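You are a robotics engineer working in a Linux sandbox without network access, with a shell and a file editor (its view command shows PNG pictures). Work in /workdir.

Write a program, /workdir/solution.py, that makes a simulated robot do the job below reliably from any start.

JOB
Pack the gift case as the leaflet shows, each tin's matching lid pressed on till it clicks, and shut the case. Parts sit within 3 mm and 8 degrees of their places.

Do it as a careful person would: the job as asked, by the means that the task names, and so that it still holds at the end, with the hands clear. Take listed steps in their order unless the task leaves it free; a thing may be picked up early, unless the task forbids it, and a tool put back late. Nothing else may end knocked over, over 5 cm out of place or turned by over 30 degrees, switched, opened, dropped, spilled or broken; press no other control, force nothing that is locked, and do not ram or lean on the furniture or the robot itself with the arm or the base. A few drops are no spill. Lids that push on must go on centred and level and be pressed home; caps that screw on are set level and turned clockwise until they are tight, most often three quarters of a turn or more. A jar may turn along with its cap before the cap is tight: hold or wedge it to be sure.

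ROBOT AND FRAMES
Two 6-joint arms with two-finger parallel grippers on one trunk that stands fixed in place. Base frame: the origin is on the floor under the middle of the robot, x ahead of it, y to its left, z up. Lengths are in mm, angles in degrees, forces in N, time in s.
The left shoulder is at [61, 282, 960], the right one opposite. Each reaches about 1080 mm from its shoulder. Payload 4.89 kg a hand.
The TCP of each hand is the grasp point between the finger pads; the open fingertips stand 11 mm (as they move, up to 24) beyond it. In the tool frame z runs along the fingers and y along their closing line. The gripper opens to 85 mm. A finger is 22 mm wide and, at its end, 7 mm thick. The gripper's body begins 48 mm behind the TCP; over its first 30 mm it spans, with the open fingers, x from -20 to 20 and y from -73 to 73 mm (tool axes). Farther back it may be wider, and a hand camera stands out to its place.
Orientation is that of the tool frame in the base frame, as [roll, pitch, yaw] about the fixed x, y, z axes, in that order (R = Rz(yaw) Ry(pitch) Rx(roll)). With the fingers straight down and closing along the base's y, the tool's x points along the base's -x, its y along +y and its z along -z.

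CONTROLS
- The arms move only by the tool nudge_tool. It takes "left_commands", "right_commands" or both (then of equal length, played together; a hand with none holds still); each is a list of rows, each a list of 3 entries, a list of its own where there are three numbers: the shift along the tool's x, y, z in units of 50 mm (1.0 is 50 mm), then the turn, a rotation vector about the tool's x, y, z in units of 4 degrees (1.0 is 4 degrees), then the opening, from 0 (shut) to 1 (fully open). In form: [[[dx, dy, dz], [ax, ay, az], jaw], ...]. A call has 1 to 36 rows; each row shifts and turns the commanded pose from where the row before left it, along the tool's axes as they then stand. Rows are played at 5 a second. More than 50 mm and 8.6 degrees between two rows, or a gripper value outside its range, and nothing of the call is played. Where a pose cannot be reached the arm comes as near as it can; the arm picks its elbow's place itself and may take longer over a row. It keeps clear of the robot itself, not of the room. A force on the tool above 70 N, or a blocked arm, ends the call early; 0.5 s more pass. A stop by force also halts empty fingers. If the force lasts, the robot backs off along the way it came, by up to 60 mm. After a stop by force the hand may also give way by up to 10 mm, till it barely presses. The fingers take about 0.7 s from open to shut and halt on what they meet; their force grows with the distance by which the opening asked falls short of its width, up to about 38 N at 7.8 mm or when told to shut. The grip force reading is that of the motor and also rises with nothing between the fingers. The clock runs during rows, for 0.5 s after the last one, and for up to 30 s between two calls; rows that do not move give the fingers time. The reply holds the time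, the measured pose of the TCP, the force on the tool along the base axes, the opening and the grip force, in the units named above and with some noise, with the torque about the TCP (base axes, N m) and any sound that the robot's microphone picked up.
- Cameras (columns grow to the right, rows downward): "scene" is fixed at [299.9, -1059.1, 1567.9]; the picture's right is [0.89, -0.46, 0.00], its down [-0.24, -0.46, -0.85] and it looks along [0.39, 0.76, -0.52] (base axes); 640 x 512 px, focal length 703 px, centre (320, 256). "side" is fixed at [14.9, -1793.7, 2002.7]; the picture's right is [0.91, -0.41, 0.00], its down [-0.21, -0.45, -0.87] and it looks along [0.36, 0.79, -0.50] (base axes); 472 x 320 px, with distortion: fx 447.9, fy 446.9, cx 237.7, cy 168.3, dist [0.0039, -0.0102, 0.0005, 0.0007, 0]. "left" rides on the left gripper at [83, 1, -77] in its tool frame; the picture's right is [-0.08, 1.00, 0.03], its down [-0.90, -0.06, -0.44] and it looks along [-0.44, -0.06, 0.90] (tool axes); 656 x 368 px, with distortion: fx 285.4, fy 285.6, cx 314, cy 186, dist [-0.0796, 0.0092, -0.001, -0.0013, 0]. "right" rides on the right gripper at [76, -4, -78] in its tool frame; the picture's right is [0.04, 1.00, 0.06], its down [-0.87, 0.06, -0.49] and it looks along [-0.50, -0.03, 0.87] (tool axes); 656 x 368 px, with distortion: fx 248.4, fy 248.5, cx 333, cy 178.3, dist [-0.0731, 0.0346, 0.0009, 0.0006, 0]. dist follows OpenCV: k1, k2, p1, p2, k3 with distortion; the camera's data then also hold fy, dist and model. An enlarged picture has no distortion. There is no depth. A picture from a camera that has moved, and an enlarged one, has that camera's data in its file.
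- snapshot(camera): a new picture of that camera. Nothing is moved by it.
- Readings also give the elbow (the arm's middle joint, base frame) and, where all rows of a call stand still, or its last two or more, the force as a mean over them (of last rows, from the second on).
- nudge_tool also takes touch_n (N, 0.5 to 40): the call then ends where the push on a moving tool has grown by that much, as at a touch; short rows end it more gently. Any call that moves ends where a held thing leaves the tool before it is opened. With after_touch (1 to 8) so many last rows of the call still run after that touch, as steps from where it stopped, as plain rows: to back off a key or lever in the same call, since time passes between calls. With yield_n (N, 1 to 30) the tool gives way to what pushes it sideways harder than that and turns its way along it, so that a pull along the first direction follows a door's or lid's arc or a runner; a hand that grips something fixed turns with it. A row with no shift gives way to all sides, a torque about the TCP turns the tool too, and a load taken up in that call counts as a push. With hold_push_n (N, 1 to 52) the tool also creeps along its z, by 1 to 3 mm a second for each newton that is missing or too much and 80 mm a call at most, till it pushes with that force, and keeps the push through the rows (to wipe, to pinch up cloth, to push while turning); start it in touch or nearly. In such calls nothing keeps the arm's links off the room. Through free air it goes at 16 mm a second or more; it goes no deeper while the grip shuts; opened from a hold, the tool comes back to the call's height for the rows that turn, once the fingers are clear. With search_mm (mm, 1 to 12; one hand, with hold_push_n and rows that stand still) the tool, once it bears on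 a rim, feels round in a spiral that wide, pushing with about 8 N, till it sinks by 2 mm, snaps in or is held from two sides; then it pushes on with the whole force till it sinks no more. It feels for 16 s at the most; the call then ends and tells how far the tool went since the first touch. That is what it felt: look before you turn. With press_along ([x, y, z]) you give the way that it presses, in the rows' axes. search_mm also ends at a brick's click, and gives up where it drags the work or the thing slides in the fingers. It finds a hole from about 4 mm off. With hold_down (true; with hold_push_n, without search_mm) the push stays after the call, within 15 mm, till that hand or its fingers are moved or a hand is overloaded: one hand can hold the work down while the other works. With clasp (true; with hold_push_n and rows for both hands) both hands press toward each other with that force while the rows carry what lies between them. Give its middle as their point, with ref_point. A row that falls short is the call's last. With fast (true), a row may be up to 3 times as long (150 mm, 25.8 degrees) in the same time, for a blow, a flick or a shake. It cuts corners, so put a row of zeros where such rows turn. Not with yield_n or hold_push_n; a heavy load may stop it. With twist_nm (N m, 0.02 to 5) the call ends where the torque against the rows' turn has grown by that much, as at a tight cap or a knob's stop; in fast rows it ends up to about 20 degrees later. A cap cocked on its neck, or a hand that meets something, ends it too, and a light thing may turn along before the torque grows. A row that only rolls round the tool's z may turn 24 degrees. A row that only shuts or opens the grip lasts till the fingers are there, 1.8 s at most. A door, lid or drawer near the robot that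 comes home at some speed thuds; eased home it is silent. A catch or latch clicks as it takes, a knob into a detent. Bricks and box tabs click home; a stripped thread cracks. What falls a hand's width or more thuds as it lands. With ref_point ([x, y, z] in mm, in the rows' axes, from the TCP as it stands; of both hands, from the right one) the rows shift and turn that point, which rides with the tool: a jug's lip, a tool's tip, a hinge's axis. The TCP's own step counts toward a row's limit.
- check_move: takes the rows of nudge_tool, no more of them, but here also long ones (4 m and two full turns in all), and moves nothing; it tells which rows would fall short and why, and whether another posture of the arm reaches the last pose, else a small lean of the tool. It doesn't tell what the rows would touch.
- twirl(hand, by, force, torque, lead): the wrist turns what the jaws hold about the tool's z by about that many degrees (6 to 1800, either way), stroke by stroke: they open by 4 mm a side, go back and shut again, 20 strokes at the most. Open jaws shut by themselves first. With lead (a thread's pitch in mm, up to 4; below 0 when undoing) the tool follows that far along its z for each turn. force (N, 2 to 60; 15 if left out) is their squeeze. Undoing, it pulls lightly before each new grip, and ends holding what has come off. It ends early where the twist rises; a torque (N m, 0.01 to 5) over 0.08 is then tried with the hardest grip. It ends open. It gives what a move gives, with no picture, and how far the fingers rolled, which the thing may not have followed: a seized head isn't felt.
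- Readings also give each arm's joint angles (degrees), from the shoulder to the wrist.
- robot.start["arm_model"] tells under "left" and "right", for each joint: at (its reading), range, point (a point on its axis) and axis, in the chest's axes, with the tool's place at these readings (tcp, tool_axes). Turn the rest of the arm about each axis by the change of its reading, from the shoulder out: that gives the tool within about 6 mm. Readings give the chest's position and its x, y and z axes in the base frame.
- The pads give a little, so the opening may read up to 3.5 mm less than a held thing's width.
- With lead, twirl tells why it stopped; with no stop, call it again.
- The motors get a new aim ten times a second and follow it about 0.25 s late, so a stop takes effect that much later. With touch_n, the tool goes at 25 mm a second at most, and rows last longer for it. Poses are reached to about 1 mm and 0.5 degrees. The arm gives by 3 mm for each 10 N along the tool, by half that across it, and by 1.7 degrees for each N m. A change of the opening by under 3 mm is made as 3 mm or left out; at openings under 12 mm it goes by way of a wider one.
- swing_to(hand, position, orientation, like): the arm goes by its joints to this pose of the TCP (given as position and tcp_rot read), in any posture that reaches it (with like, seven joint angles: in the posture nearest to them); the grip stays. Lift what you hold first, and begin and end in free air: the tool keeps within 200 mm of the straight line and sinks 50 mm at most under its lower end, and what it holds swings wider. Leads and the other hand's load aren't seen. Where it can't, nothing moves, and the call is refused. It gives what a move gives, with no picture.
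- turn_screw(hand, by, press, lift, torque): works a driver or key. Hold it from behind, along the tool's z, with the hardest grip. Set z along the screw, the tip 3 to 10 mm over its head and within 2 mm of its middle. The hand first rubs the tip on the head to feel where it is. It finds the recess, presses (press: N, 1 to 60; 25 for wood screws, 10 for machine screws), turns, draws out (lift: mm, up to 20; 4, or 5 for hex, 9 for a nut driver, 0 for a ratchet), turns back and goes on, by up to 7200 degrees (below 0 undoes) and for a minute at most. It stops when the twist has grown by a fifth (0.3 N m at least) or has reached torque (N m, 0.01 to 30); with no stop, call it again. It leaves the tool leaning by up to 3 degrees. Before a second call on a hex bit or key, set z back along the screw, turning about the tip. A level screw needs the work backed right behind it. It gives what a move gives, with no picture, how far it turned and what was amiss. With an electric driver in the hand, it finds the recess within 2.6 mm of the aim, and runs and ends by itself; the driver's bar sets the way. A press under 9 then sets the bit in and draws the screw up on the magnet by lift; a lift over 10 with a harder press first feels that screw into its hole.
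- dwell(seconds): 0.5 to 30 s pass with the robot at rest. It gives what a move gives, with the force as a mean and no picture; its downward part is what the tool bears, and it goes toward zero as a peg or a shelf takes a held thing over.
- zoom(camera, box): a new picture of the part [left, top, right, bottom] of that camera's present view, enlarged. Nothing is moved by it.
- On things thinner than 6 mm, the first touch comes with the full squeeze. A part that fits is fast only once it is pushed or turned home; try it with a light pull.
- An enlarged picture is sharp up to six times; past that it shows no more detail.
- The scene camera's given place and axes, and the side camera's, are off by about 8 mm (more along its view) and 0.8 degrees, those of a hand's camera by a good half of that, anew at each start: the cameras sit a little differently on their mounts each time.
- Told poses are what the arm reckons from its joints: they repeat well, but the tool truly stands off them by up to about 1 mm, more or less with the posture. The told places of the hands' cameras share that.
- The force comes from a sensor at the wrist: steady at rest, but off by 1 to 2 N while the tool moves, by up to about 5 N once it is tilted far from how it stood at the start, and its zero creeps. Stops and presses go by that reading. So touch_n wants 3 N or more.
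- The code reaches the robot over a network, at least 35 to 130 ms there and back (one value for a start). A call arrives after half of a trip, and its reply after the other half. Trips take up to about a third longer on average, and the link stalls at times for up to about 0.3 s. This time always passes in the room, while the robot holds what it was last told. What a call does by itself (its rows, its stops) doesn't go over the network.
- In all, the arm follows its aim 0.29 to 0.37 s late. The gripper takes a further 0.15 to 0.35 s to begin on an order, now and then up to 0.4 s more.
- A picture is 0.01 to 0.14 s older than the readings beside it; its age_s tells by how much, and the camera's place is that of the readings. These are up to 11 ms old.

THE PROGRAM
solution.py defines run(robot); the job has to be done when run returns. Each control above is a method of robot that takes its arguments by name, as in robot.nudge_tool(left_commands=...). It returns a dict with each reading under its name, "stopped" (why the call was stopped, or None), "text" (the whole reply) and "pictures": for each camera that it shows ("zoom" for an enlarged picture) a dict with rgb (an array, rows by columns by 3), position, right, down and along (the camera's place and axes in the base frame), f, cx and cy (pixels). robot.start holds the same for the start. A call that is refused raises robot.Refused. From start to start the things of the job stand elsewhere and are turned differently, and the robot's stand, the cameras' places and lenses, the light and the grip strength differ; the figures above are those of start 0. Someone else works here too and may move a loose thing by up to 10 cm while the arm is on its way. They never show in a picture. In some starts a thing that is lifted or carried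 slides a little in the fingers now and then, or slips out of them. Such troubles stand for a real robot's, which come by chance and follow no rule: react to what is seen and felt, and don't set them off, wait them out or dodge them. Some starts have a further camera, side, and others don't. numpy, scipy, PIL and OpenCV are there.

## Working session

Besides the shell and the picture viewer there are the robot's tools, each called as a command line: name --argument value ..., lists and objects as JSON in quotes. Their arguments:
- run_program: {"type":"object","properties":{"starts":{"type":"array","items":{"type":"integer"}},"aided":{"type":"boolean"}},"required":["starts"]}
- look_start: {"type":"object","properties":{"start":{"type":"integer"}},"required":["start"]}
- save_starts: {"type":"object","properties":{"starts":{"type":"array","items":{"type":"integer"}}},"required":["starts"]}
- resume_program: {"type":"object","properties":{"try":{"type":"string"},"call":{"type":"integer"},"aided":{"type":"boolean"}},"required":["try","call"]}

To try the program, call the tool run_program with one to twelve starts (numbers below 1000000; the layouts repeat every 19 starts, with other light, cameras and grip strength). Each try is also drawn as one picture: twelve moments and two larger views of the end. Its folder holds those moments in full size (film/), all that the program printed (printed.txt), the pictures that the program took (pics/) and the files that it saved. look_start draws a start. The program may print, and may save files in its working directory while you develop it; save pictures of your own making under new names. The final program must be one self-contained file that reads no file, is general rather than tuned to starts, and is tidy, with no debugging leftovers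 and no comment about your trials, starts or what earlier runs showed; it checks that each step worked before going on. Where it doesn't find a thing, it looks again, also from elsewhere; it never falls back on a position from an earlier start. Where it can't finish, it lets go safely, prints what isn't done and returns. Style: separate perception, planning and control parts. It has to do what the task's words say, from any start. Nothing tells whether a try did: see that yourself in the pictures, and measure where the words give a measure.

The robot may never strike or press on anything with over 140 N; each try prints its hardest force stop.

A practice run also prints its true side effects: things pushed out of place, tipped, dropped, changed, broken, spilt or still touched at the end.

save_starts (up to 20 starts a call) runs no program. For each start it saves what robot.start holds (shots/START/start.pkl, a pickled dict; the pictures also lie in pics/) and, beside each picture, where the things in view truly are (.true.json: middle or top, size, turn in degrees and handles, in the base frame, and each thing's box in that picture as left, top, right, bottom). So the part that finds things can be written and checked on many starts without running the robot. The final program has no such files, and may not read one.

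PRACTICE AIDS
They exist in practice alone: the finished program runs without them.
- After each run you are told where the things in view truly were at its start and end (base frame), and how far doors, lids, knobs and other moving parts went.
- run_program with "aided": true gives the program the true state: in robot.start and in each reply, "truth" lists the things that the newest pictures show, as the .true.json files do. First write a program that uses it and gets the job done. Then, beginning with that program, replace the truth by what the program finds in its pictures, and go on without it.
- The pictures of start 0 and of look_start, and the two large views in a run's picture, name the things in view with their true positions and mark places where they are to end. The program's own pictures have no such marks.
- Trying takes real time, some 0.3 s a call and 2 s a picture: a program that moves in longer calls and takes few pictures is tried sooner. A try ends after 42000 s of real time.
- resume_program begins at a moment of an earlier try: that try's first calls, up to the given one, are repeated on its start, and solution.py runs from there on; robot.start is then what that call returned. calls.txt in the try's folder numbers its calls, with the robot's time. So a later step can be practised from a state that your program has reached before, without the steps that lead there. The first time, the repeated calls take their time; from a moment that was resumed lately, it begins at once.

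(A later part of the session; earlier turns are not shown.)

View /workdir/view/sc0.png

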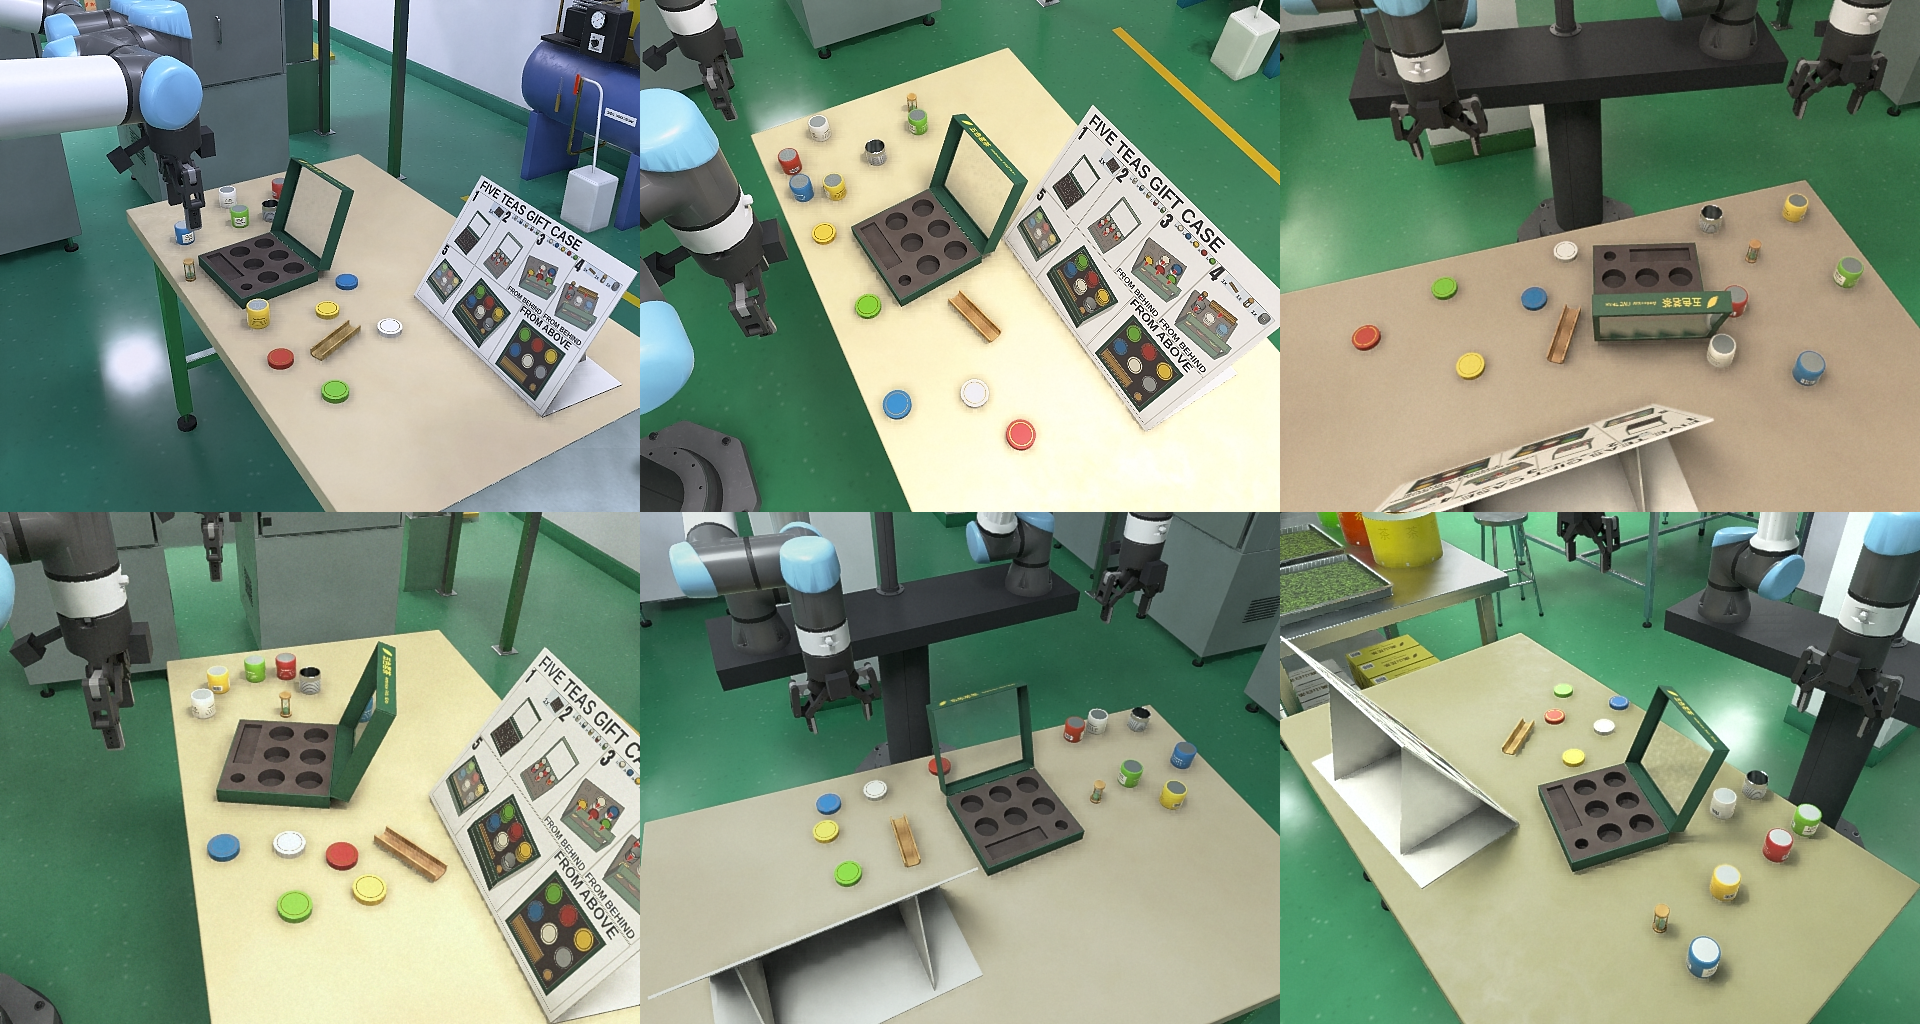

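View /workdir/view/sc1.png

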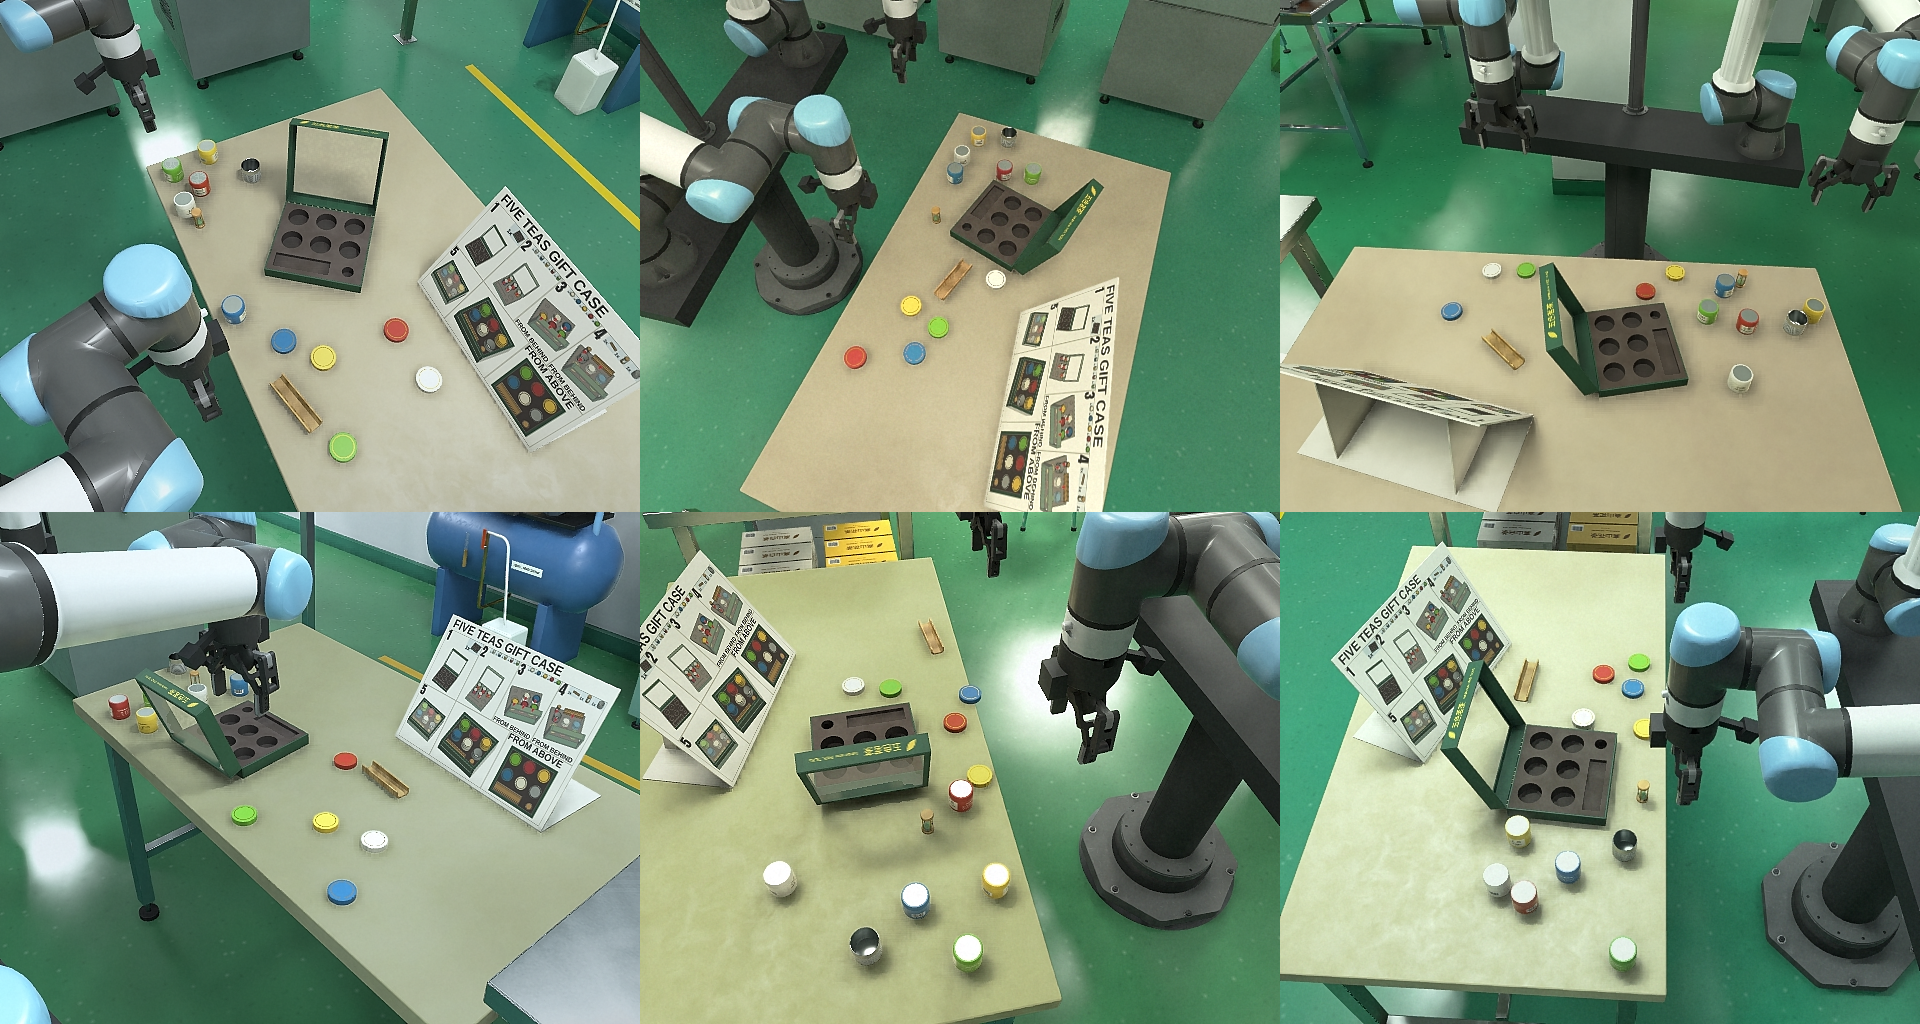

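View /workdir/view/sc2.png

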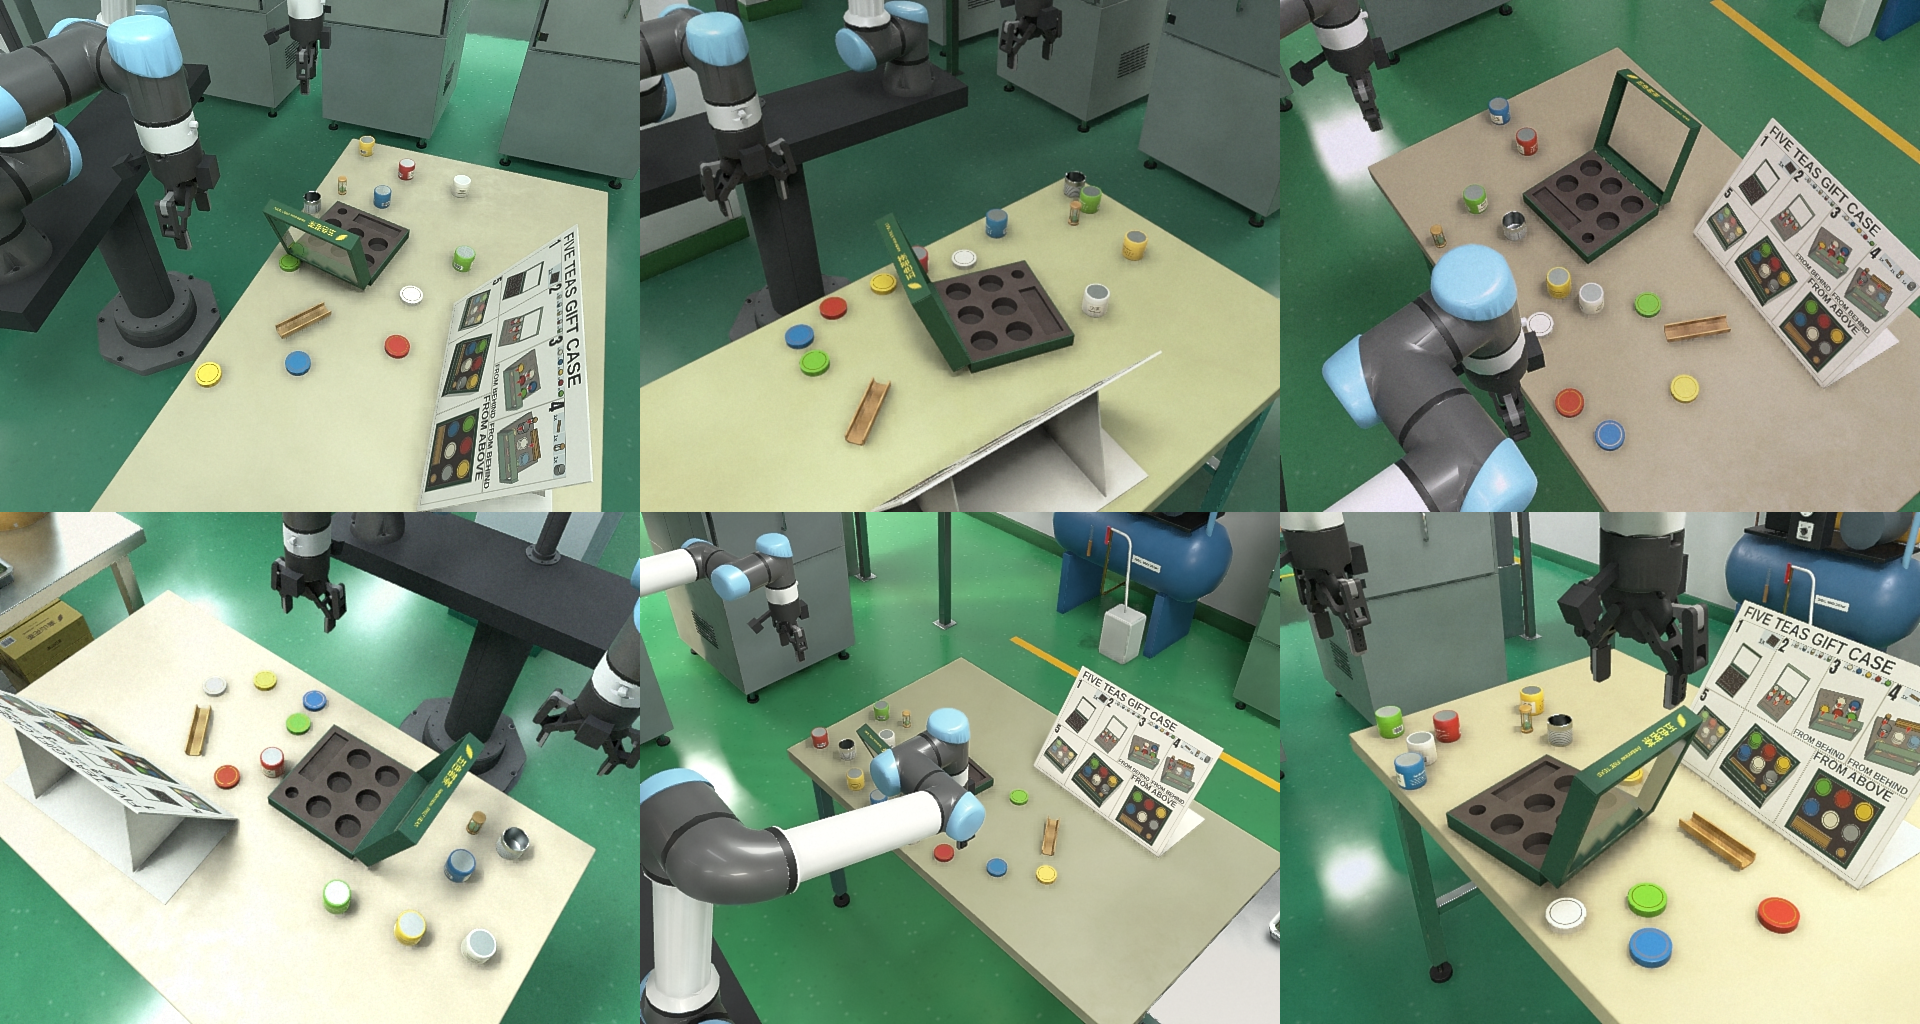

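```bash
cd /workdir; cat > tr.py <<'E'
import json,glob,pickle,sys
def truth(i):
    out={}
    for f in sorted(glob.glob(f'shots/{i}/pics/*.true.json')):
        for t in json.load(open(f))['things']:
            out.setdefault((t['name'],tuple(t['centre'])),t)
    return list(out.values())
if __name__=='__main__':
  for i in range(20):
    s=pickle.load(open(f'shots/{i}/start.pkl','rb'))
    print('==',i,s['left_position'],s['left_tcp_rot'],s['right_position'],s['right_tcp_rot'],s['pictures']['scene']['position'],s['pictures']['scene']['f'],[(k,p['f'],p['rgb'].shape) for k,p in s['pictures'].items()])
    for t in sorted(truth(i),key=lambda t:t['name']):
        print('  ',t['name'],[int(x) for x in t['centre']],t.get('size'),t.get('yaw'),t.get('tilt'),t.get('pivot',''),t.get('now',''),t.get('shut_open',''))
E
python3 tr.py
```

```text
== 0 [606.6, 288.6, 1007.6] [180.0, 0.0, -180.0] [545.1, -131.6, 1077.3] [179.9, 0.0, -180.0] [  299.9 -1059.1  1567.9] 703.4 [('scene', 703.4, (512, 640, 3)), ('right', 248.4, (368, 656, 3)), ('left', 285.4, (368, 656, 3)), ('side', 447.9, (320, 472, 3))]
   bamboo scoop [797, -148, 745] [113.0, 30.0, 17.0] 23.0 0   
   gift case [762, 146, 750] [202.0, 183.0, 26.0] -83.0 0   
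   gift case lid [907, 163, 841] None None None [853.0, 157.0, 763.0] 110.0 [0.0, 110.0]
   gift tin [811, 369, 758] [44.0, 44.0, 44.0] -20.0 0   
   gift tin [960, 460, 758] [44.0, 44.0, 44.0] 31.0 0   
   gift tin [694, -20, 758] [44.0, 44.0, 44.0] -128.0 0   
   gift tin [667, 355, 758] [44.0, 44.0, 44.0] 7.0 0   
   gift tin [821, 479, 758] [44.0, 44.0, 44.0] -15.0 0   
   gift tin lid [731, -267, 742] [48.0, 48.0, 11.0] -71.0 0   
   gift tin lid [684, -145, 742] [48.0, 48.0, 11.0] 102.0 0   
   gift tin lid [829, -53, 742] [48.0, 48.0, 11.0] -129.0 0   
   gift tin lid [913, 18, 742] [48.0, 48.0, 11.0] -124.0 0   
   gift tin lid [908, -161, 742] [48.0, 48.0, 11.0] -179.0 0   
   sand timer [626, 193, 760] [23.0, 23.0, 47.0] -8.0 0   
   tea infuser [889, 359, 757] [44.0, 44.0, 42.0] -79.0 0   
== 1 [520.6, 393.1, 1004.8] [-180.0, 0.0, 180.0] [555.9, -72.5, 1070.3] [179.9, 0.1, 179.9] [ 705.4 -460.3 1683.4] 557.0 [('scene', 557.0, (512, 640, 3)), ('right', 255.2, (368, 656, 3)), ('left', 275.6, (368, 656, 3)), ('side', 434.7, (320, 472, 3))]
   bamboo scoop [853, -19, 745] [114.0, 30.0, 17.0] 115.0 0   
   gift case [787, 166, 750] [203.0, 184.0, 27.0] -74.0 0   
   gift tin [874, 493, 758] [44.0, 44.0, 44.0] -68.0 0   
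   gift tin [573, 454, 758] [44.0, 44.0, 44.0] 132.0 0   
   gift tin [656, 354, 758] [44.0, 44.0, 44.0] -78.0 0   
   gift tin [588, 371, 758] [44.0, 44.0, 44.0] -143.0 0   
   gift tin [651, 538, 758] [44.0, 44.0, 44.0] -58.0 0   
   gift tin lid [668, 59, 742] [49.0, 49.0, 11.0] 9.0 0   
   gift tin lid [863, -248, 742] [49.0, 49.0, 11.0] -7.0 0   
   gift tin lid [614, 251, 742] [49.0, 49.0, 11.0] -37.0 0   
   gift tin lid [678, -140, 742] [49.0, 49.0, 11.0] -159.0 0   
   gift tin lid [810, -160, 742] [49.0, 49.0, 11.0] 60.0 0   
   sand timer [875, 555, 760] [23.0, 23.0, 47.0] -102.0 0   
   tea infuser [760, 427, 757] [44.0, 44.0, 42.0] 101.0 0   
== 2 [662.3, 389.6, 1021.4] [-180.0, 0.0, 180.0] [636.2, -247.8, 988.8] [-180.0, 0.0, -180.0] [1411.7  -72.5 1601.7] 565.2 [('scene', 565.2, (512, 640, 3)), ('right', 242.0, (368, 656, 3)), ('left', 298.9, (368, 656, 3)), ('side', 395.6, (320, 472, 3))]
   bamboo scoop [865, -86, 741] [113.0, 30.0, 17.0] 159.0 0   
   gift case [783, 77, 746] [202.0, 183.0, 26.0] -96.0 0   
   gift tin [812, 453, 754] [43.0, 43.0, 43.0] 12.0 0   
   gift tin [847, 224, 754] [43.0, 43.0, 43.0] 172.0 0   
   gift tin [634, 414, 754] [43.0, 43.0, 43.0] -112.0 0   
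   gift tin [996, 308, 754] [43.0, 43.0, 43.0] -172.0 0   
   gift tin [944, 175, 754] [43.0, 43.0, 43.0] -87.0 0   
   gift tin lid [733, -304, 738] [48.0, 48.0, 11.0] 71.0 0   
   gift tin lid [825, -437, 738] [48.0, 48.0, 11.0] 103.0 0   
   gift tin lid [907, -251, 738] [48.0, 48.0, 11.0] -113.0 0   
   gift tin lid [780, -136, 738] [48.0, 48.0, 11.0] -76.0 0   
   gift tin lid [674, -68, 738] [48.0, 48.0, 11.0] -45.0 0   
   sand timer [738, 293, 756] [23.0, 23.0, 47.0] -51.0 0   
   tea infuser [641, 233, 753] [43.0, 43.0, 42.0] -42.0 0   
== 3 [698.2, 392.9, 1028.5] [-180.0, 0.0, -180.0] [588.4, -109.1, 1030.6] [-180.0, 0.1, -180.0] [ 762.9 -750.2 1453.8] 618.7 [('scene', 618.7, (512, 640, 3)), ('right', 279.8, (368, 656, 3)), ('left', 280.5, (368, 656, 3)), ('side', 354.0, (320, 472, 3))]
   bamboo scoop [981, -106, 743] [122.0, 33.0, 18.0] 129.0 0   
   gift case [794, 146, 748] [217.0, 197.0, 28.0] -101.0 0   
   gift case lid [948, 115, 846] None None None [891.0, 126.0, 762.0] 110.0 [0.0, 110.0]
   gift tin [756, 476, 757] [47.0, 47.0, 47.0] -146.0 0   
   gift tin [827, 480, 757] [47.0, 47.0, 47.0] -110.0 0   
   gift tin [675, 436, 757] [47.0, 47.0, 47.0] 106.0 0   
   gift tin [969, 295, 757] [47.0, 47.0, 47.0] -74.0 0   
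   gift tin [644, 342, 757] [47.0, 47.0, 47.0] -50.0 0   
   gift tin lid [792, -188, 740] [52.0, 52.0, 12.0] -33.0 0   
   gift tin lid [874, -97, 740] [52.0, 52.0, 12.0] -175.0 0   
   gift tin lid [906, -169, 740] [52.0, 52.0, 12.0] 180.0 0   
   gift tin lid [688, -58, 740] [52.0, 52.0, 12.0] -94.0 0   
   gift tin lid [794, -63, 740] [52.0, 52.0, 12.0] -126.0 0   
   sand timer [815, 319, 759] [24.0, 24.0, 51.0] -51.0 0   
   tea infuser [875, 413, 756] [47.0, 47.0, 45.0] -162.0 0   
== 4 [687.5, 254.5, 1048.9] [-180.0, 0.0, -180.0] [707.1, -349.4, 985.0] [-180.0, 0.0, -180.0] [1420.7 -451.3 1563. ] 516.6 [('scene', 516.6, (512, 640, 3)), ('right', 311.8, (368, 656, 3)), ('left', 281.8, (368, 656, 3)), ('side', 443.5, (320, 472, 3))]
   bamboo scoop [821, -289, 749] [118.0, 32.0, 18.0] 174.0 0   
   gift case [863, -71, 754] [211.0, 191.0, 28.0] 90.0 0   
   gift case lid [710, -72, 849] None None None [767.0, -72.0, 768.0] 110.0 [0.0, 110.0]
   gift tin [864, 217, 762] [45.0, 45.0, 45.0] -10.0 0   
   gift tin [691, 187, 762] [45.0, 45.0, 45.0] 138.0 0   
   gift tin [951, 261, 762] [45.0, 45.0, 45.0] -161.0 0   
   gift tin [866, 364, 762] [45.0, 45.0, 45.0] -98.0 0   
   gift tin [688, 254, 762] [45.0, 45.0, 45.0] -92.0 0   
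   gift tin lid [850, -411, 746] [50.0, 50.0, 12.0] 169.0 0   
   gift tin lid [660, -147, 746] [50.0, 50.0, 12.0] -164.0 0   
   gift tin lid [737, -424, 746] [50.0, 50.0, 12.0] 39.0 0   
   gift tin lid [669, -401, 746] [50.0, 50.0, 12.0] -136.0 0   
   gift tin lid [672, -300, 746] [50.0, 50.0, 12.0] 170.0 0   
   leaflet [1032, -466, 865] [396.0, 182.0, 250.0] -89.0 0   
   sand timer [881, 119, 764] [24.0, 24.0, 49.0] -6.0 0   
   tea infuser [722, 354, 761] [45.0, 45.0, 43.0] 77.0 0   
== 5 [644.0, 96.6, 987.8] [-180.0, 0.0, 179.9] [596.3, -457.6, 1076.8] [180.0, 0.0, -180.0] [1352.1  255.5 1440.1] 509.9 [('scene', 509.9, (512, 640, 3)), ('right', 287.2, (368, 656, 3)), ('left', 244.5, (368, 656, 3)), ('side', 393.8, (320, 472, 3))]
   bamboo scoop [803, -483, 738] [114.0, 30.0, 17.0] 25.0 0   
   gift case [860, -187, 743] [204.0, 185.0, 27.0] 63.0 0   
   gift case lid [728, -121, 834] None None None [777.0, -145.0, 756.0] 110.0 [0.0, 110.0]
   gift tin [627, 113, 751] [44.0, 44.0, 44.0] 146.0 0   
   gift tin [717, 102, 751] [44.0, 44.0, 44.0] -72.0 0   
   gift tin [847, 75, 751] [44.0, 44.0, 44.0] -96.0 0   
   gift tin [980, 120, 751] [44.0, 44.0, 44.0] 161.0 0   
   gift tin [693, -23, 751] [44.0, 44.0, 44.0] -161.0 0   
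   gift tin lid [602, -542, 735] [49.0, 49.0, 11.0] 47.0 0   
   gift tin lid [695, -479, 735] [49.0, 49.0, 11.0] -33.0 0   
   gift tin lid [773, -341, 735] [49.0, 49.0, 11.0] 94.0 0   
   gift tin lid [549, -403, 735] [49.0, 49.0, 11.0] -39.0 0   
   gift tin lid [648, -365, 735] [49.0, 49.0, 11.0] -8.0 0   
   sand timer [971, 37, 753] [23.0, 23.0, 48.0] -166.0 0   
   tea infuser [605, -3, 750] [44.0, 44.0, 42.0] 153.0 0   
== 6 [638.2, 418.0, 992.4] [180.0, 0.0, 180.0] [536.8, -162.2, 984.5] [180.0, 0.0, -180.0] [ 550.3 -471.8 1702.7] 511.7 [('scene', 511.7, (512, 640, 3)), ('right', 273.9, (368, 656, 3)), ('left', 274.4, (368, 656, 3)), ('side', 346.1, (320, 472, 3))]
   bamboo scoop [673, -183, 742] [120.0, 32.0, 18.0] -78.0 0   
   gift case [886, 110, 747] [214.0, 194.0, 28.0] -40.0 0   
   gift case lid [986, 228, 843] None None None [949.0, 184.0, 761.0] 110.0 [0.0, 110.0]
   gift tin [666, 477, 756] [46.0, 46.0, 46.0] -71.0 0   
   gift tin [708, 402, 756] [46.0, 46.0, 46.0] -23.0 0   
   gift tin [765, 494, 756] [46.0, 46.0, 46.0] 47.0 0   
   gift tin [647, 45, 756] [46.0, 46.0, 46.0] 46.0 0   
   gift tin [654, 356, 756] [46.0, 46.0, 46.0] 20.0 0   
   gift tin lid [713, -295, 739] [51.0, 51.0, 12.0] -157.0 0   
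   gift tin lid [924, -145, 739] [51.0, 51.0, 12.0] -22.0 0   
   gift tin lid [763, -128, 739] [51.0, 51.0, 12.0] -46.0 0   
   gift tin lid [709, -59, 739] [51.0, 51.0, 12.0] -23.0 0   
   gift tin lid [922, -263, 739] [51.0, 51.0, 12.0] 27.0 0   
   sand timer [667, 303, 758] [24.0, 24.0, 50.0] 142.0 0   
   tea infuser [837, 384, 755] [46.0, 46.0, 44.0] 103.0 0   
== 7 [540.4, 148.9, 1015.5] [180.0, 0.0, -180.0] [564.0, -310.5, 978.6] [-180.0, -0.1, 180.0] [ 889.2 -763.8 1719.3] 423.0 [('scene', 423.0, (512, 640, 3)), ('right', 282.0, (368, 656, 3)), ('left', 248.4, (368, 656, 3)), ('side', 378.6, (320, 472, 3))]
   bamboo scoop [760, -281, 737] [123.0, 33.0, 18.0] -114.0 0   
   gift case [852, -84, 742] [219.0, 198.0, 29.0] -112.0 0   
   gift tin [910, 105, 751] [47.0, 47.0, 47.0] -104.0 0   
   gift tin [826, 99, 751] [47.0, 47.0, 47.0] 32.0 0   
   gift tin [723, 219, 751] [47.0, 47.0, 47.0] 17.0 0   
   gift tin [686, 55, 751] [47.0, 47.0, 47.0] -47.0 0   
   gift tin [691, 127, 751] [47.0, 47.0, 47.0] 23.0 0   
   gift tin lid [754, -416, 734] [52.0, 52.0, 12.0] -73.0 0   
   gift tin lid [582, -531, 734] [52.0, 52.0, 12.0] 29.0 0   
   gift tin lid [674, -376, 734] [52.0, 52.0, 12.0] 166.0 0   
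   gift tin lid [715, -491, 734] [52.0, 52.0, 12.0] -176.0 0   
   gift tin lid [867, -256, 734] [52.0, 52.0, 12.0] -67.0 0   
   sand timer [669, -105, 753] [25.0, 25.0, 51.0] -142.0 0   
   tea infuser [816, 236, 750] [47.0, 47.0, 45.0] 13.0 0   
== 8 [615.1, 523.3, 1025.4] [179.9, 0.0, 180.0] [638.6, -160.3, 1071.1] [180.0, 0.1, -180.0] [1439.3  231.4 1598.2] 472.3 [('scene', 472.3, (512, 640, 3)), ('right', 286.1, (368, 656, 3)), ('left', 242.1, (368, 656, 3)), ('side', 434.7, (320, 472, 3))]
   bamboo scoop [922, -103, 749] [112.0, 30.0, 17.0] -121.0 0   
   gift case [855, 170, 754] [199.0, 180.0, 26.0] -158.0 0   
   gift case lid [909, 36, 843] None None None [889.0, 86.0, 767.0] 110.0 [0.0, 110.0]
   gift tin [730, 315, 762] [43.0, 43.0, 43.0] 55.0 0   
   gift tin [738, 403, 762] [43.0, 43.0, 43.0] 93.0 0   
   gift tin [673, 546, 762] [43.0, 43.0, 43.0] -74.0 0   
   gift tin [643, 348, 762] [43.0, 43.0, 43.0] 136.0 0   
   gift tin [887, 391, 762] [43.0, 43.0, 43.0] 96.0 0   
   gift tin lid [688, -134, 746] [48.0, 48.0, 11.0] 106.0 0   
   gift tin lid [688, 168, 746] [48.0, 48.0, 11.0] 179.0 0   
   gift tin lid [612, 229, 746] [48.0, 48.0, 11.0] 120.0 0   
   gift tin lid [850, -256, 746] [48.0, 48.0, 11.0] -40.0 0   
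   gift tin lid [710, -215, 746] [48.0, 48.0, 11.0] 16.0 0   
   sand timer [610, 387, 764] [22.0, 22.0, 47.0] 0.0 0   
   tea infuser [717, 506, 761] [43.0, 43.0, 41.0] -165.0 0   
== 9 [581.1, 331.3, 1051.5] [179.9, 0.0, -179.9] [597.0, -207.6, 1042.2] [180.0, 0.0, -180.0] [ -26.8 -921.4 1570.5] 703.4 [('scene', 703.4, (512, 640, 3)), ('right', 279.9, (368, 656, 3)), ('left', 308.8, (368, 656, 3)), ('side', 398.9, (320, 472, 3))]
   bamboo scoop [914, -264, 739] [114.0, 30.0, 17.0] -105.0 0   
   gift case [833, 53, 744] [203.0, 184.0, 27.0] 86.0 0   
   gift case lid [686, 64, 835] None None None [741.0, 60.0, 757.0] 110.0 [0.0, 110.0]
   gift tin [791, 319, 752] [44.0, 44.0, 44.0] 179.0 0   
   gift tin [720, 351, 752] [44.0, 44.0, 44.0] -125.0 0   
   gift tin [726, 256, 752] [44.0, 44.0, 44.0] 178.0 0   
   gift tin [974, 222, 752] [44.0, 44.0, 44.0] 67.0 0   
   gift tin [872, 254, 752] [44.0, 44.0, 44.0] 42.0 0   
   gift tin lid [651, -133, 736] [49.0, 49.0, 11.0] 156.0 0   
   gift tin lid [914, -161, 736] [49.0, 49.0, 11.0] -38.0 0   
   gift tin lid [736, -261, 736] [49.0, 49.0, 11.0] 130.0 0   
   gift tin lid [619, -398, 736] [49.0, 49.0, 11.0] 124.0 0   
   gift tin lid [754, -361, 736] [49.0, 49.0, 11.0] 118.0 0   
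   sand timer [914, 314, 754] [23.0, 23.0, 47.0] 151.0 0   
   tea infuser [949, 421, 751] [44.0, 44.0, 42.0] -179.0 0   
== 10 [583.4, 231.9, 1029.7] [180.0, 0.1, -180.0] [555.1, -217.3, 1018.1] [-180.0, 0.1, -180.0] [ 869.7  653.2 1560.8] 549.0 [('scene', 549.0, (512, 640, 3)), ('right', 265.9, (368, 656, 3)), ('left', 350.7, (368, 656, 3)), ('side', 426.2, (320, 472, 3))]
   bamboo scoop [628, -366, 743] [114.0, 30.0, 17.0] -89.0 0   
   gift case [838, -64, 748] [202.0, 184.0, 26.0] -4.0 0   
   gift case lid [849, 82, 839] None None None [845.0, 27.0, 762.0] 110.0 [0.0, 110.0]
   gift tin [768, 383, 757] [44.0, 44.0, 44.0] 74.0 0   
   gift tin [696, 106, 757] [44.0, 44.0, 44.0] 107.0 0   
   gift tin [690, 283, 757] [44.0, 44.0, 44.0] -126.0 0   
   gift tin [822, 280, 757] [44.0, 44.0, 44.0] -67.0 0   
   gift tin [1023, 183, 757] [44.0, 44.0, 44.0] -111.0 0   
   gift tin lid [756, -221, 741] [48.0, 48.0, 11.0] -104.0 0   
   gift tin lid [650, -85, 741] [48.0, 48.0, 11.0] -6.0 0   
   gift tin lid [645, 61, 741] [48.0, 48.0, 11.0] -115.0 0   
   gift tin lid [596, -155, 741] [48.0, 48.0, 11.0] -122.0 0   
   gift tin lid [832, -250, 741] [48.0, 48.0, 11.0] -49.0 0   
   sand timer [768, 144, 759] [23.0, 23.0, 47.0] 21.0 0   
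   tea infuser [911, 330, 756] [44.0, 44.0, 42.0] -1.0 0   
== 11 [594.8, 233.8, 1073.0] [180.0, 0.0, 180.0] [551.5, -283.7, 1009.3] [180.0, 0.0, 180.0] [ 722.9  813.9 1892.5] 674.7 [('scene', 674.7, (512, 640, 3)), ('right', 329.3, (368, 656, 3)), ('left', 252.2, (368, 656, 3)), ('side', 447.9, (320, 472, 3))]
   bamboo scoop [878, -264, 754] [122.0, 32.0, 18.0] 80.0 0   
   gift case [786, 6, 759] [217.0, 197.0, 28.0] -98.0 0   
   gift tin [679, 395, 768] [47.0, 47.0, 47.0] 44.0 0   
   gift tin [853, 287, 768] [47.0, 47.0, 47.0] -27.0 0   
   gift tin [872, 150, 768] [47.0, 47.0, 47.0] 174.0 0   
   gift tin [775, 228, 768] [47.0, 47.0, 47.0] 63.0 0   
   gift tin [905, 253, 768] [47.0, 47.0, 47.0] -78.0 0   
   gift tin lid [615, -317, 751] [52.0, 52.0, 12.0] 91.0 0   
   gift tin lid [700, -281, 751] [52.0, 52.0, 12.0] 141.0 0   
   gift tin lid [612, -115, 751] [52.0, 52.0, 12.0] -58.0 0   
   gift tin lid [634, -235, 751] [52.0, 52.0, 12.0] 11.0 0   
   gift tin lid [747, -146, 751] [52.0, 52.0, 12.0] 2.0 0   
   sand timer [627, 62, 770] [24.0, 24.0, 51.0] 61.0 0   
   tea infuser [669, 183, 767] [47.0, 47.0, 45.0] 137.0 0   
== 12 [617.6, 57.3, 997.6] [-180.0, 0.0, 180.0] [534.1, -491.7, 1018.7] [-180.0, 0.1, -179.9] [  828.3 -1016.3  1513.5] 477.5 [('scene', 477.5, (512, 640, 3)), ('right', 235.3, (368, 656, 3)), ('left', 229.5, (368, 656, 3)), ('side', 344.8, (320, 472, 3))]
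   bamboo scoop [690, -457, 751] [111.0, 30.0, 17.0] -140.0 0   
   gift case [761, -220, 755] [198.0, 180.0, 26.0] 155.0 0   
   gift case lid [701, -350, 844] None None None [724.0, -302.0, 768.0] 110.0 [0.0, 110.0]
   gift tin [1006, -255, 763] [43.0, 43.0, 43.0] 83.0 0   
   gift tin [873, 62, 763] [43.0, 43.0, 43.0] 56.0 0   
   gift tin [759, 161, 763] [43.0, 43.0, 43.0] 90.0 0   
   gift tin [818, -63, 763] [43.0, 43.0, 43.0] 149.0 0   
   gift tin [1012, 6, 763] [43.0, 43.0, 43.0] 7.0 0   
   gift tin lid [630, -303, 748] [47.0, 47.0, 11.0] 87.0 0   
   gift tin lid [876, -490, 748] [47.0, 47.0, 11.0] 68.0 0   
   gift tin lid [541, -600, 748] [47.0, 47.0, 11.0] -6.0 0   
   gift tin lid [697, -553, 748] [47.0, 47.0, 11.0] 10.0 0   
   gift tin lid [899, -361, 748] [47.0, 47.0, 11.0] 82.0 0   
   sand timer [713, -31, 765] [22.0, 22.0, 46.0] -174.0 0   
   tea infuser [649, -109, 763] [43.0, 43.0, 41.0] 51.0 0   
== 13 [585.9, 398.2, 1075.3] [-179.9, 0.1, -179.9] [670.3, -250.4, 1031.4] [180.0, 0.0, -179.9] [1615.8 -520.  1698.7] 682.7 [('scene', 682.7, (512, 640, 3)), ('right', 281.8, (368, 656, 3)), ('left', 275.9, (368, 656, 3)), ('side', 443.5, (320, 472, 3))]
   bamboo scoop [941, -220, 748] [125.0, 33.0, 19.0] -51.0 0   
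   gift case [891, 98, 753] [224.0, 203.0, 29.0] 164.0 0   
   gift case lid [848, -58, 854] None None None [864.0, 1.0, 768.0] 110.0 [0.0, 110.0]
   gift tin [730, 489, 762] [48.0, 48.0, 48.0] -122.0 0   
   gift tin [684, 42, 762] [48.0, 48.0, 48.0] 167.0 0   
   gift tin [905, 451, 762] [48.0, 48.0, 48.0] -119.0 0   
   gift tin [676, 256, 762] [48.0, 48.0, 48.0] -124.0 0   
   gift tin [980, 264, 762] [48.0, 48.0, 48.0] 43.0 0   
   gift tin lid [793, -246, 745] [53.0, 53.0, 13.0] 105.0 0   
   gift tin lid [687, -154, 745] [53.0, 53.0, 13.0] 96.0 0   
   gift tin lid [684, -39, 745] [53.0, 53.0, 13.0] -32.0 0   
   gift tin lid [718, -240, 745] [53.0, 53.0, 13.0] -82.0 0   
   gift tin lid [717, 139, 745] [53.0, 53.0, 13.0] -131.0 0   
   sand timer [750, 422, 765] [25.0, 25.0, 52.0] -164.0 0   
   tea infuser [663, 502, 761] [48.0, 48.0, 46.0] 119.0 0   
== 14 [489.0, 494.5, 1083.4] [-180.0, 0.0, 180.0] [551.5, -100.5, 1085.9] [-180.0, 0.0, 180.0] [ 530.9 -482.  1942.7] 703.4 [('scene', 703.4, (512, 640, 3)), ('right', 251.6, (368, 656, 3)), ('left', 277.7, (368, 656, 3)), ('side', 322.9, (320, 472, 3))]
   bamboo scoop [935, 52, 752] [121.0, 32.0, 18.0] 169.0 0   
   gift case [852, 404, 757] [217.0, 196.0, 28.0] -71.0 0   
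   gift tin [627, 498, 767] [47.0, 47.0, 47.0] 37.0 0   
   gift tin [780, 616, 767] [47.0, 47.0, 47.0] -76.0 0   
   gift tin [723, 235, 767] [47.0, 47.0, 47.0] -145.0 0   
   gift tin [750, 732, 767] [47.0, 47.0, 47.0] -41.0 0   
   gift tin [769, 178, 767] [47.0, 47.0, 47.0] 29.0 0   
   gift tin lid [870, 136, 749] [52.0, 52.0, 12.0] -8.0 0   
   gift tin lid [660, 1, 749] [52.0, 52.0, 12.0] 10.0 0   
   gift tin lid [862, -49, 749] [52.0, 52.0, 12.0] -31.0 0   
   gift tin lid [704, -81, 749] [52.0, 52.0, 12.0] -93.0 0   
   gift tin lid [661, 169, 749] [52.0, 52.0, 12.0] -171.0 0   
   sand timer [530, 430, 769] [24.0, 24.0, 51.0] 162.0 0   
   tea infuser [683, 399, 766] [47.0, 47.0, 45.0] 46.0 0   
== 15 [674.8, 264.1, 1017.8] [180.0, 0.0, -180.0] [638.3, -243.9, 999.1] [-180.0, 0.0, 179.9] [1260.6  194.7 1674.5] 529.9 [('scene', 529.9, (512, 640, 3)), ('right', 266.4, (368, 656, 3)), ('left', 292.8, (368, 656, 3)), ('side', 447.9, (320, 472, 3))]
   bamboo scoop [832, -404, 743] [126.0, 34.0, 19.0] 30.0 0   
   gift case [781, -65, 748] [225.0, 204.0, 29.0] -2.0 0   
   gift case lid [788, 98, 849] None None None [785.0, 37.0, 763.0] 110.0 [0.0, 110.0]
   gift tin [980, 52, 757] [48.0, 48.0, 48.0] -9.0 0   
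   gift tin [817, -212, 757] [48.0, 48.0, 48.0] 99.0 0   
   gift tin [955, 185, 757] [48.0, 48.0, 48.0] -5.0 0   
   gift tin [805, 205, 757] [48.0, 48.0, 48.0] 176.0 0   
   gift tin [917, 296, 757] [48.0, 48.0, 48.0] -16.0 0   
   gift tin lid [695, -235, 739] [54.0, 54.0, 13.0] 97.0 0   
   gift tin lid [890, -277, 739] [54.0, 54.0, 13.0] -175.0 0   
   gift tin lid [636, -372, 739] [54.0, 54.0, 13.0] 86.0 0   
   gift tin lid [621, -243, 739] [54.0, 54.0, 13.0] -103.0 0   
   gift tin lid [716, -456, 739] [54.0, 54.0, 13.0] 63.0 0   
   sand timer [708, 193, 759] [25.0, 25.0, 53.0] 96.0 0   
   tea infuser [708, 268, 756] [48.0, 48.0, 46.0] 91.0 0   
== 16 [634.8, 428.8, 1088.6] [-180.0, 0.0, -180.0] [639.0, -250.1, 1013.3] [180.0, 0.0, 180.0] [   74.6 -1042.   2113.6] 703.4 [('scene', 703.4, (512, 640, 3)), ('right', 255.9, (368, 656, 3)), ('left', 282.3, (368, 656, 3)), ('side', 439.1, (320, 472, 3))]
   bamboo scoop [980, -224, 746] [120.0, 32.0, 18.0] -139.0 0   
   gift case [880, 117, 751] [214.0, 194.0, 28.0] 91.0 0   
   gift case lid [725, 115, 847] None None None [783.0, 115.0, 765.0] 110.0 [0.0, 110.0]
   gift tin [887, 447, 760] [46.0, 46.0, 46.0] 78.0 0   
   gift tin [675, 443, 760] [46.0, 46.0, 46.0] 95.0 0   
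   gift tin [672, 233, 760] [46.0, 46.0, 46.0] -142.0 0   
   gift tin [681, 125, 760] [46.0, 46.0, 46.0] 11.0 0   
   gift tin [828, 321, 760] [46.0, 46.0, 46.0] 100.0 0   
   gift tin lid [1003, -69, 743] [51.0, 51.0, 12.0] 163.0 0   
   gift tin lid [726, -109, 743] [51.0, 51.0, 12.0] 90.0 0   
   gift tin lid [888, -311, 743] [51.0, 51.0, 12.0] 103.0 0   
   gift tin lid [804, -223, 743] [51.0, 51.0, 12.0] 16.0 0   
   gift tin lid [690, -14, 743] [51.0, 51.0, 12.0] -66.0 0   
   sand timer [926, 368, 762] [24.0, 24.0, 50.0] 141.0 0   
   tea infuser [714, 352, 759] [46.0, 46.0, 44.0] 121.0 0   
== 17 [558.2, 51.9, 1022.6] [-180.0, 0.0, 180.0] [636.8, -411.4, 1073.2] [180.0, 0.0, 180.0] [ 193.4 -750.8 1343.2] 600.9 [('scene', 600.9, (512, 640, 3)), ('right', 237.9, (368, 656, 3)), ('left', 303.1, (368, 656, 3)), ('side', 406.8, (320, 472, 3))]
   bamboo scoop [842, -420, 740] [127.0, 34.0, 19.0] 80.0 0   
   gift case [710, -179, 745] [227.0, 205.0, 30.0] -179.0 0   
   gift case lid [715, -343, 847] None None None [713.0, -282.0, 760.0] 110.0 [0.0, 110.0]
   gift tin [702, 246, 755] [49.0, 49.0, 49.0] 122.0 0   
   gift tin [767, 149, 755] [49.0, 49.0, 49.0] 173.0 0   
   gift tin [953, 105, 755] [49.0, 49.0, 49.0] -67.0 0   
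   gift tin [630, 67, 755] [49.0, 49.0, 49.0] -101.0 0   
   gift tin [685, 114, 755] [49.0, 49.0, 49.0] 77.0 0   
   gift tin lid [677, -415, 737] [54.0, 54.0, 13.0] -127.0 0   
   gift tin lid [770, -563, 737] [54.0, 54.0, 13.0] 145.0 0   
   gift tin lid [893, -205, 737] [54.0, 54.0, 13.0] -103.0 0   
   gift tin lid [615, -468, 737] [54.0, 54.0, 13.0] 76.0 0   
   gift tin lid [582, -353, 737] [54.0, 54.0, 13.0] -125.0 0   
   sand timer [888, 53, 757] [25.0, 25.0, 53.0] 20.0 0   
   tea infuser [904, -26, 753] [49.0, 49.0, 47.0] -136.0 0   
== 18 [646.1, 218.6, 1042.5] [180.0, 0.0, 180.0] [685.2, -286.4, 1050.3] [180.0, 0.0, 180.0] [1287.3   37.8 1696.5] 493.7 [('scene', 493.7, (512, 640, 3)), ('right', 248.6, (368, 656, 3)), ('left', 292.4, (368, 656, 3)), ('side', 434.7, (320, 472, 3))]
   bamboo scoop [750, -459, 738] [123.0, 33.0, 18.0] -126.0 0   
   gift case [755, -64, 743] [219.0, 199.0, 29.0] -99.0 0   
   gift case lid [911, -90, 842] None None None [853.0, -81.0, 758.0] 110.0 [0.0, 110.0]
   gift tin [865, 102, 752] [47.0, 47.0, 47.0] 123.0 0   
   gift tin [1042, 122, 752] [47.0, 47.0, 47.0] -76.0 0   
   gift tin [815, 237, 752] [47.0, 47.0, 47.0] -128.0 0   
   gift tin [803, 118, 752] [47.0, 47.0, 47.0] 94.0 0   
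   gift tin [667, 329, 752] [47.0, 47.0, 47.0] 180.0 0   
   gift tin lid [665, -412, 735] [52.0, 52.0, 12.0] -54.0 0   
   gift tin lid [645, -295, 735] [52.0, 52.0, 12.0] -47.0 0   
   gift tin lid [785, -275, 735] [52.0, 52.0, 12.0] 45.0 0   
   gift tin lid [570, -389, 735] [52.0, 52.0, 12.0] -55.0 0   
   gift tin lid [649, -226, 735] [52.0, 52.0, 12.0] -90.0 0   
   leaflet [1015, -484, 869] [443.0, 203.0, 280.0] -101.0 0   
   sand timer [640, 131, 754] [25.0, 25.0, 51.0] -21.0 0   
   tea infuser [731, 285, 751] [47.0, 47.0, 45.0] 154.0 0   
== 19 [631.3, 259.3, 1072.9] [-180.0, 0.0, 180.0] [581.4, -150.9, 1041.4] [180.0, 0.0, 180.0] [1339.6   21.9 1697.7] 501.2 [('scene', 501.2, (512, 640, 3)), ('right', 264.2, (368, 656, 3)), ('left', 273.8, (368, 656, 3)), ('side', 426.2, (320, 472, 3))]
   bamboo scoop [797, -148, 745] [113.0, 30.0, 17.0] 23.0 0   
   gift case [762, 146, 750] [202.0, 183.0, 26.0] -83.0 0   
   gift case lid [907, 163, 841] None None None [853.0, 157.0, 763.0] 110.0 [0.0, 110.0]
   gift tin [811, 369, 758] [44.0, 44.0, 44.0] -20.0 0   
   gift tin [960, 460, 758] [44.0, 44.0, 44.0] 31.0 0   
   gift tin [694, -20, 758] [44.0, 44.0, 44.0] -128.0 0   
   gift tin [667, 355, 758] [44.0, 44.0, 44.0] 7.0 0   
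   gift tin [821, 479, 758] [44.0, 44.0, 44.0] -15.0 0   
   gift tin lid [731, -267, 742] [48.0, 48.0, 11.0] -71.0 0   
   gift tin lid [684, -145, 742] [48.0, 48.0, 11.0] 102.0 0   
   gift tin lid [829, -53, 742] [48.0, 48.0, 11.0] -129.0 0   
   gift tin lid [913, 18, 742] [48.0, 48.0, 11.0] -124.0 0   
   gift tin lid [908, -161, 742] [48.0, 48.0, 11.0] -179.0 0   
   sand timer [626, 193, 760] [23.0, 23.0, 47.0] -8.0 0   
   tea infuser [889, 359, 757] [44.0, 44.0, 42.0] -79.0 0   
```

```bash
cd /workdir; cat > solution.py <<'E'
def run(robot):
    print(robot.start.get('truth'))
    for box in ([360,100,640,440],[380,120,540,260],[470,190,640,370],[365,200,505,340],[440,280,590,430],[200,100,400,320],[120,80,310,250],[210,270,420,460]):
        r=robot.zoom(camera='scene',box=box)
        p=r['pictures']['zoom']
        print(r['text'],{k:(v.shape if k=='rgb' else v) for k,v in p.items()})
E
```

```text
(no output)
```

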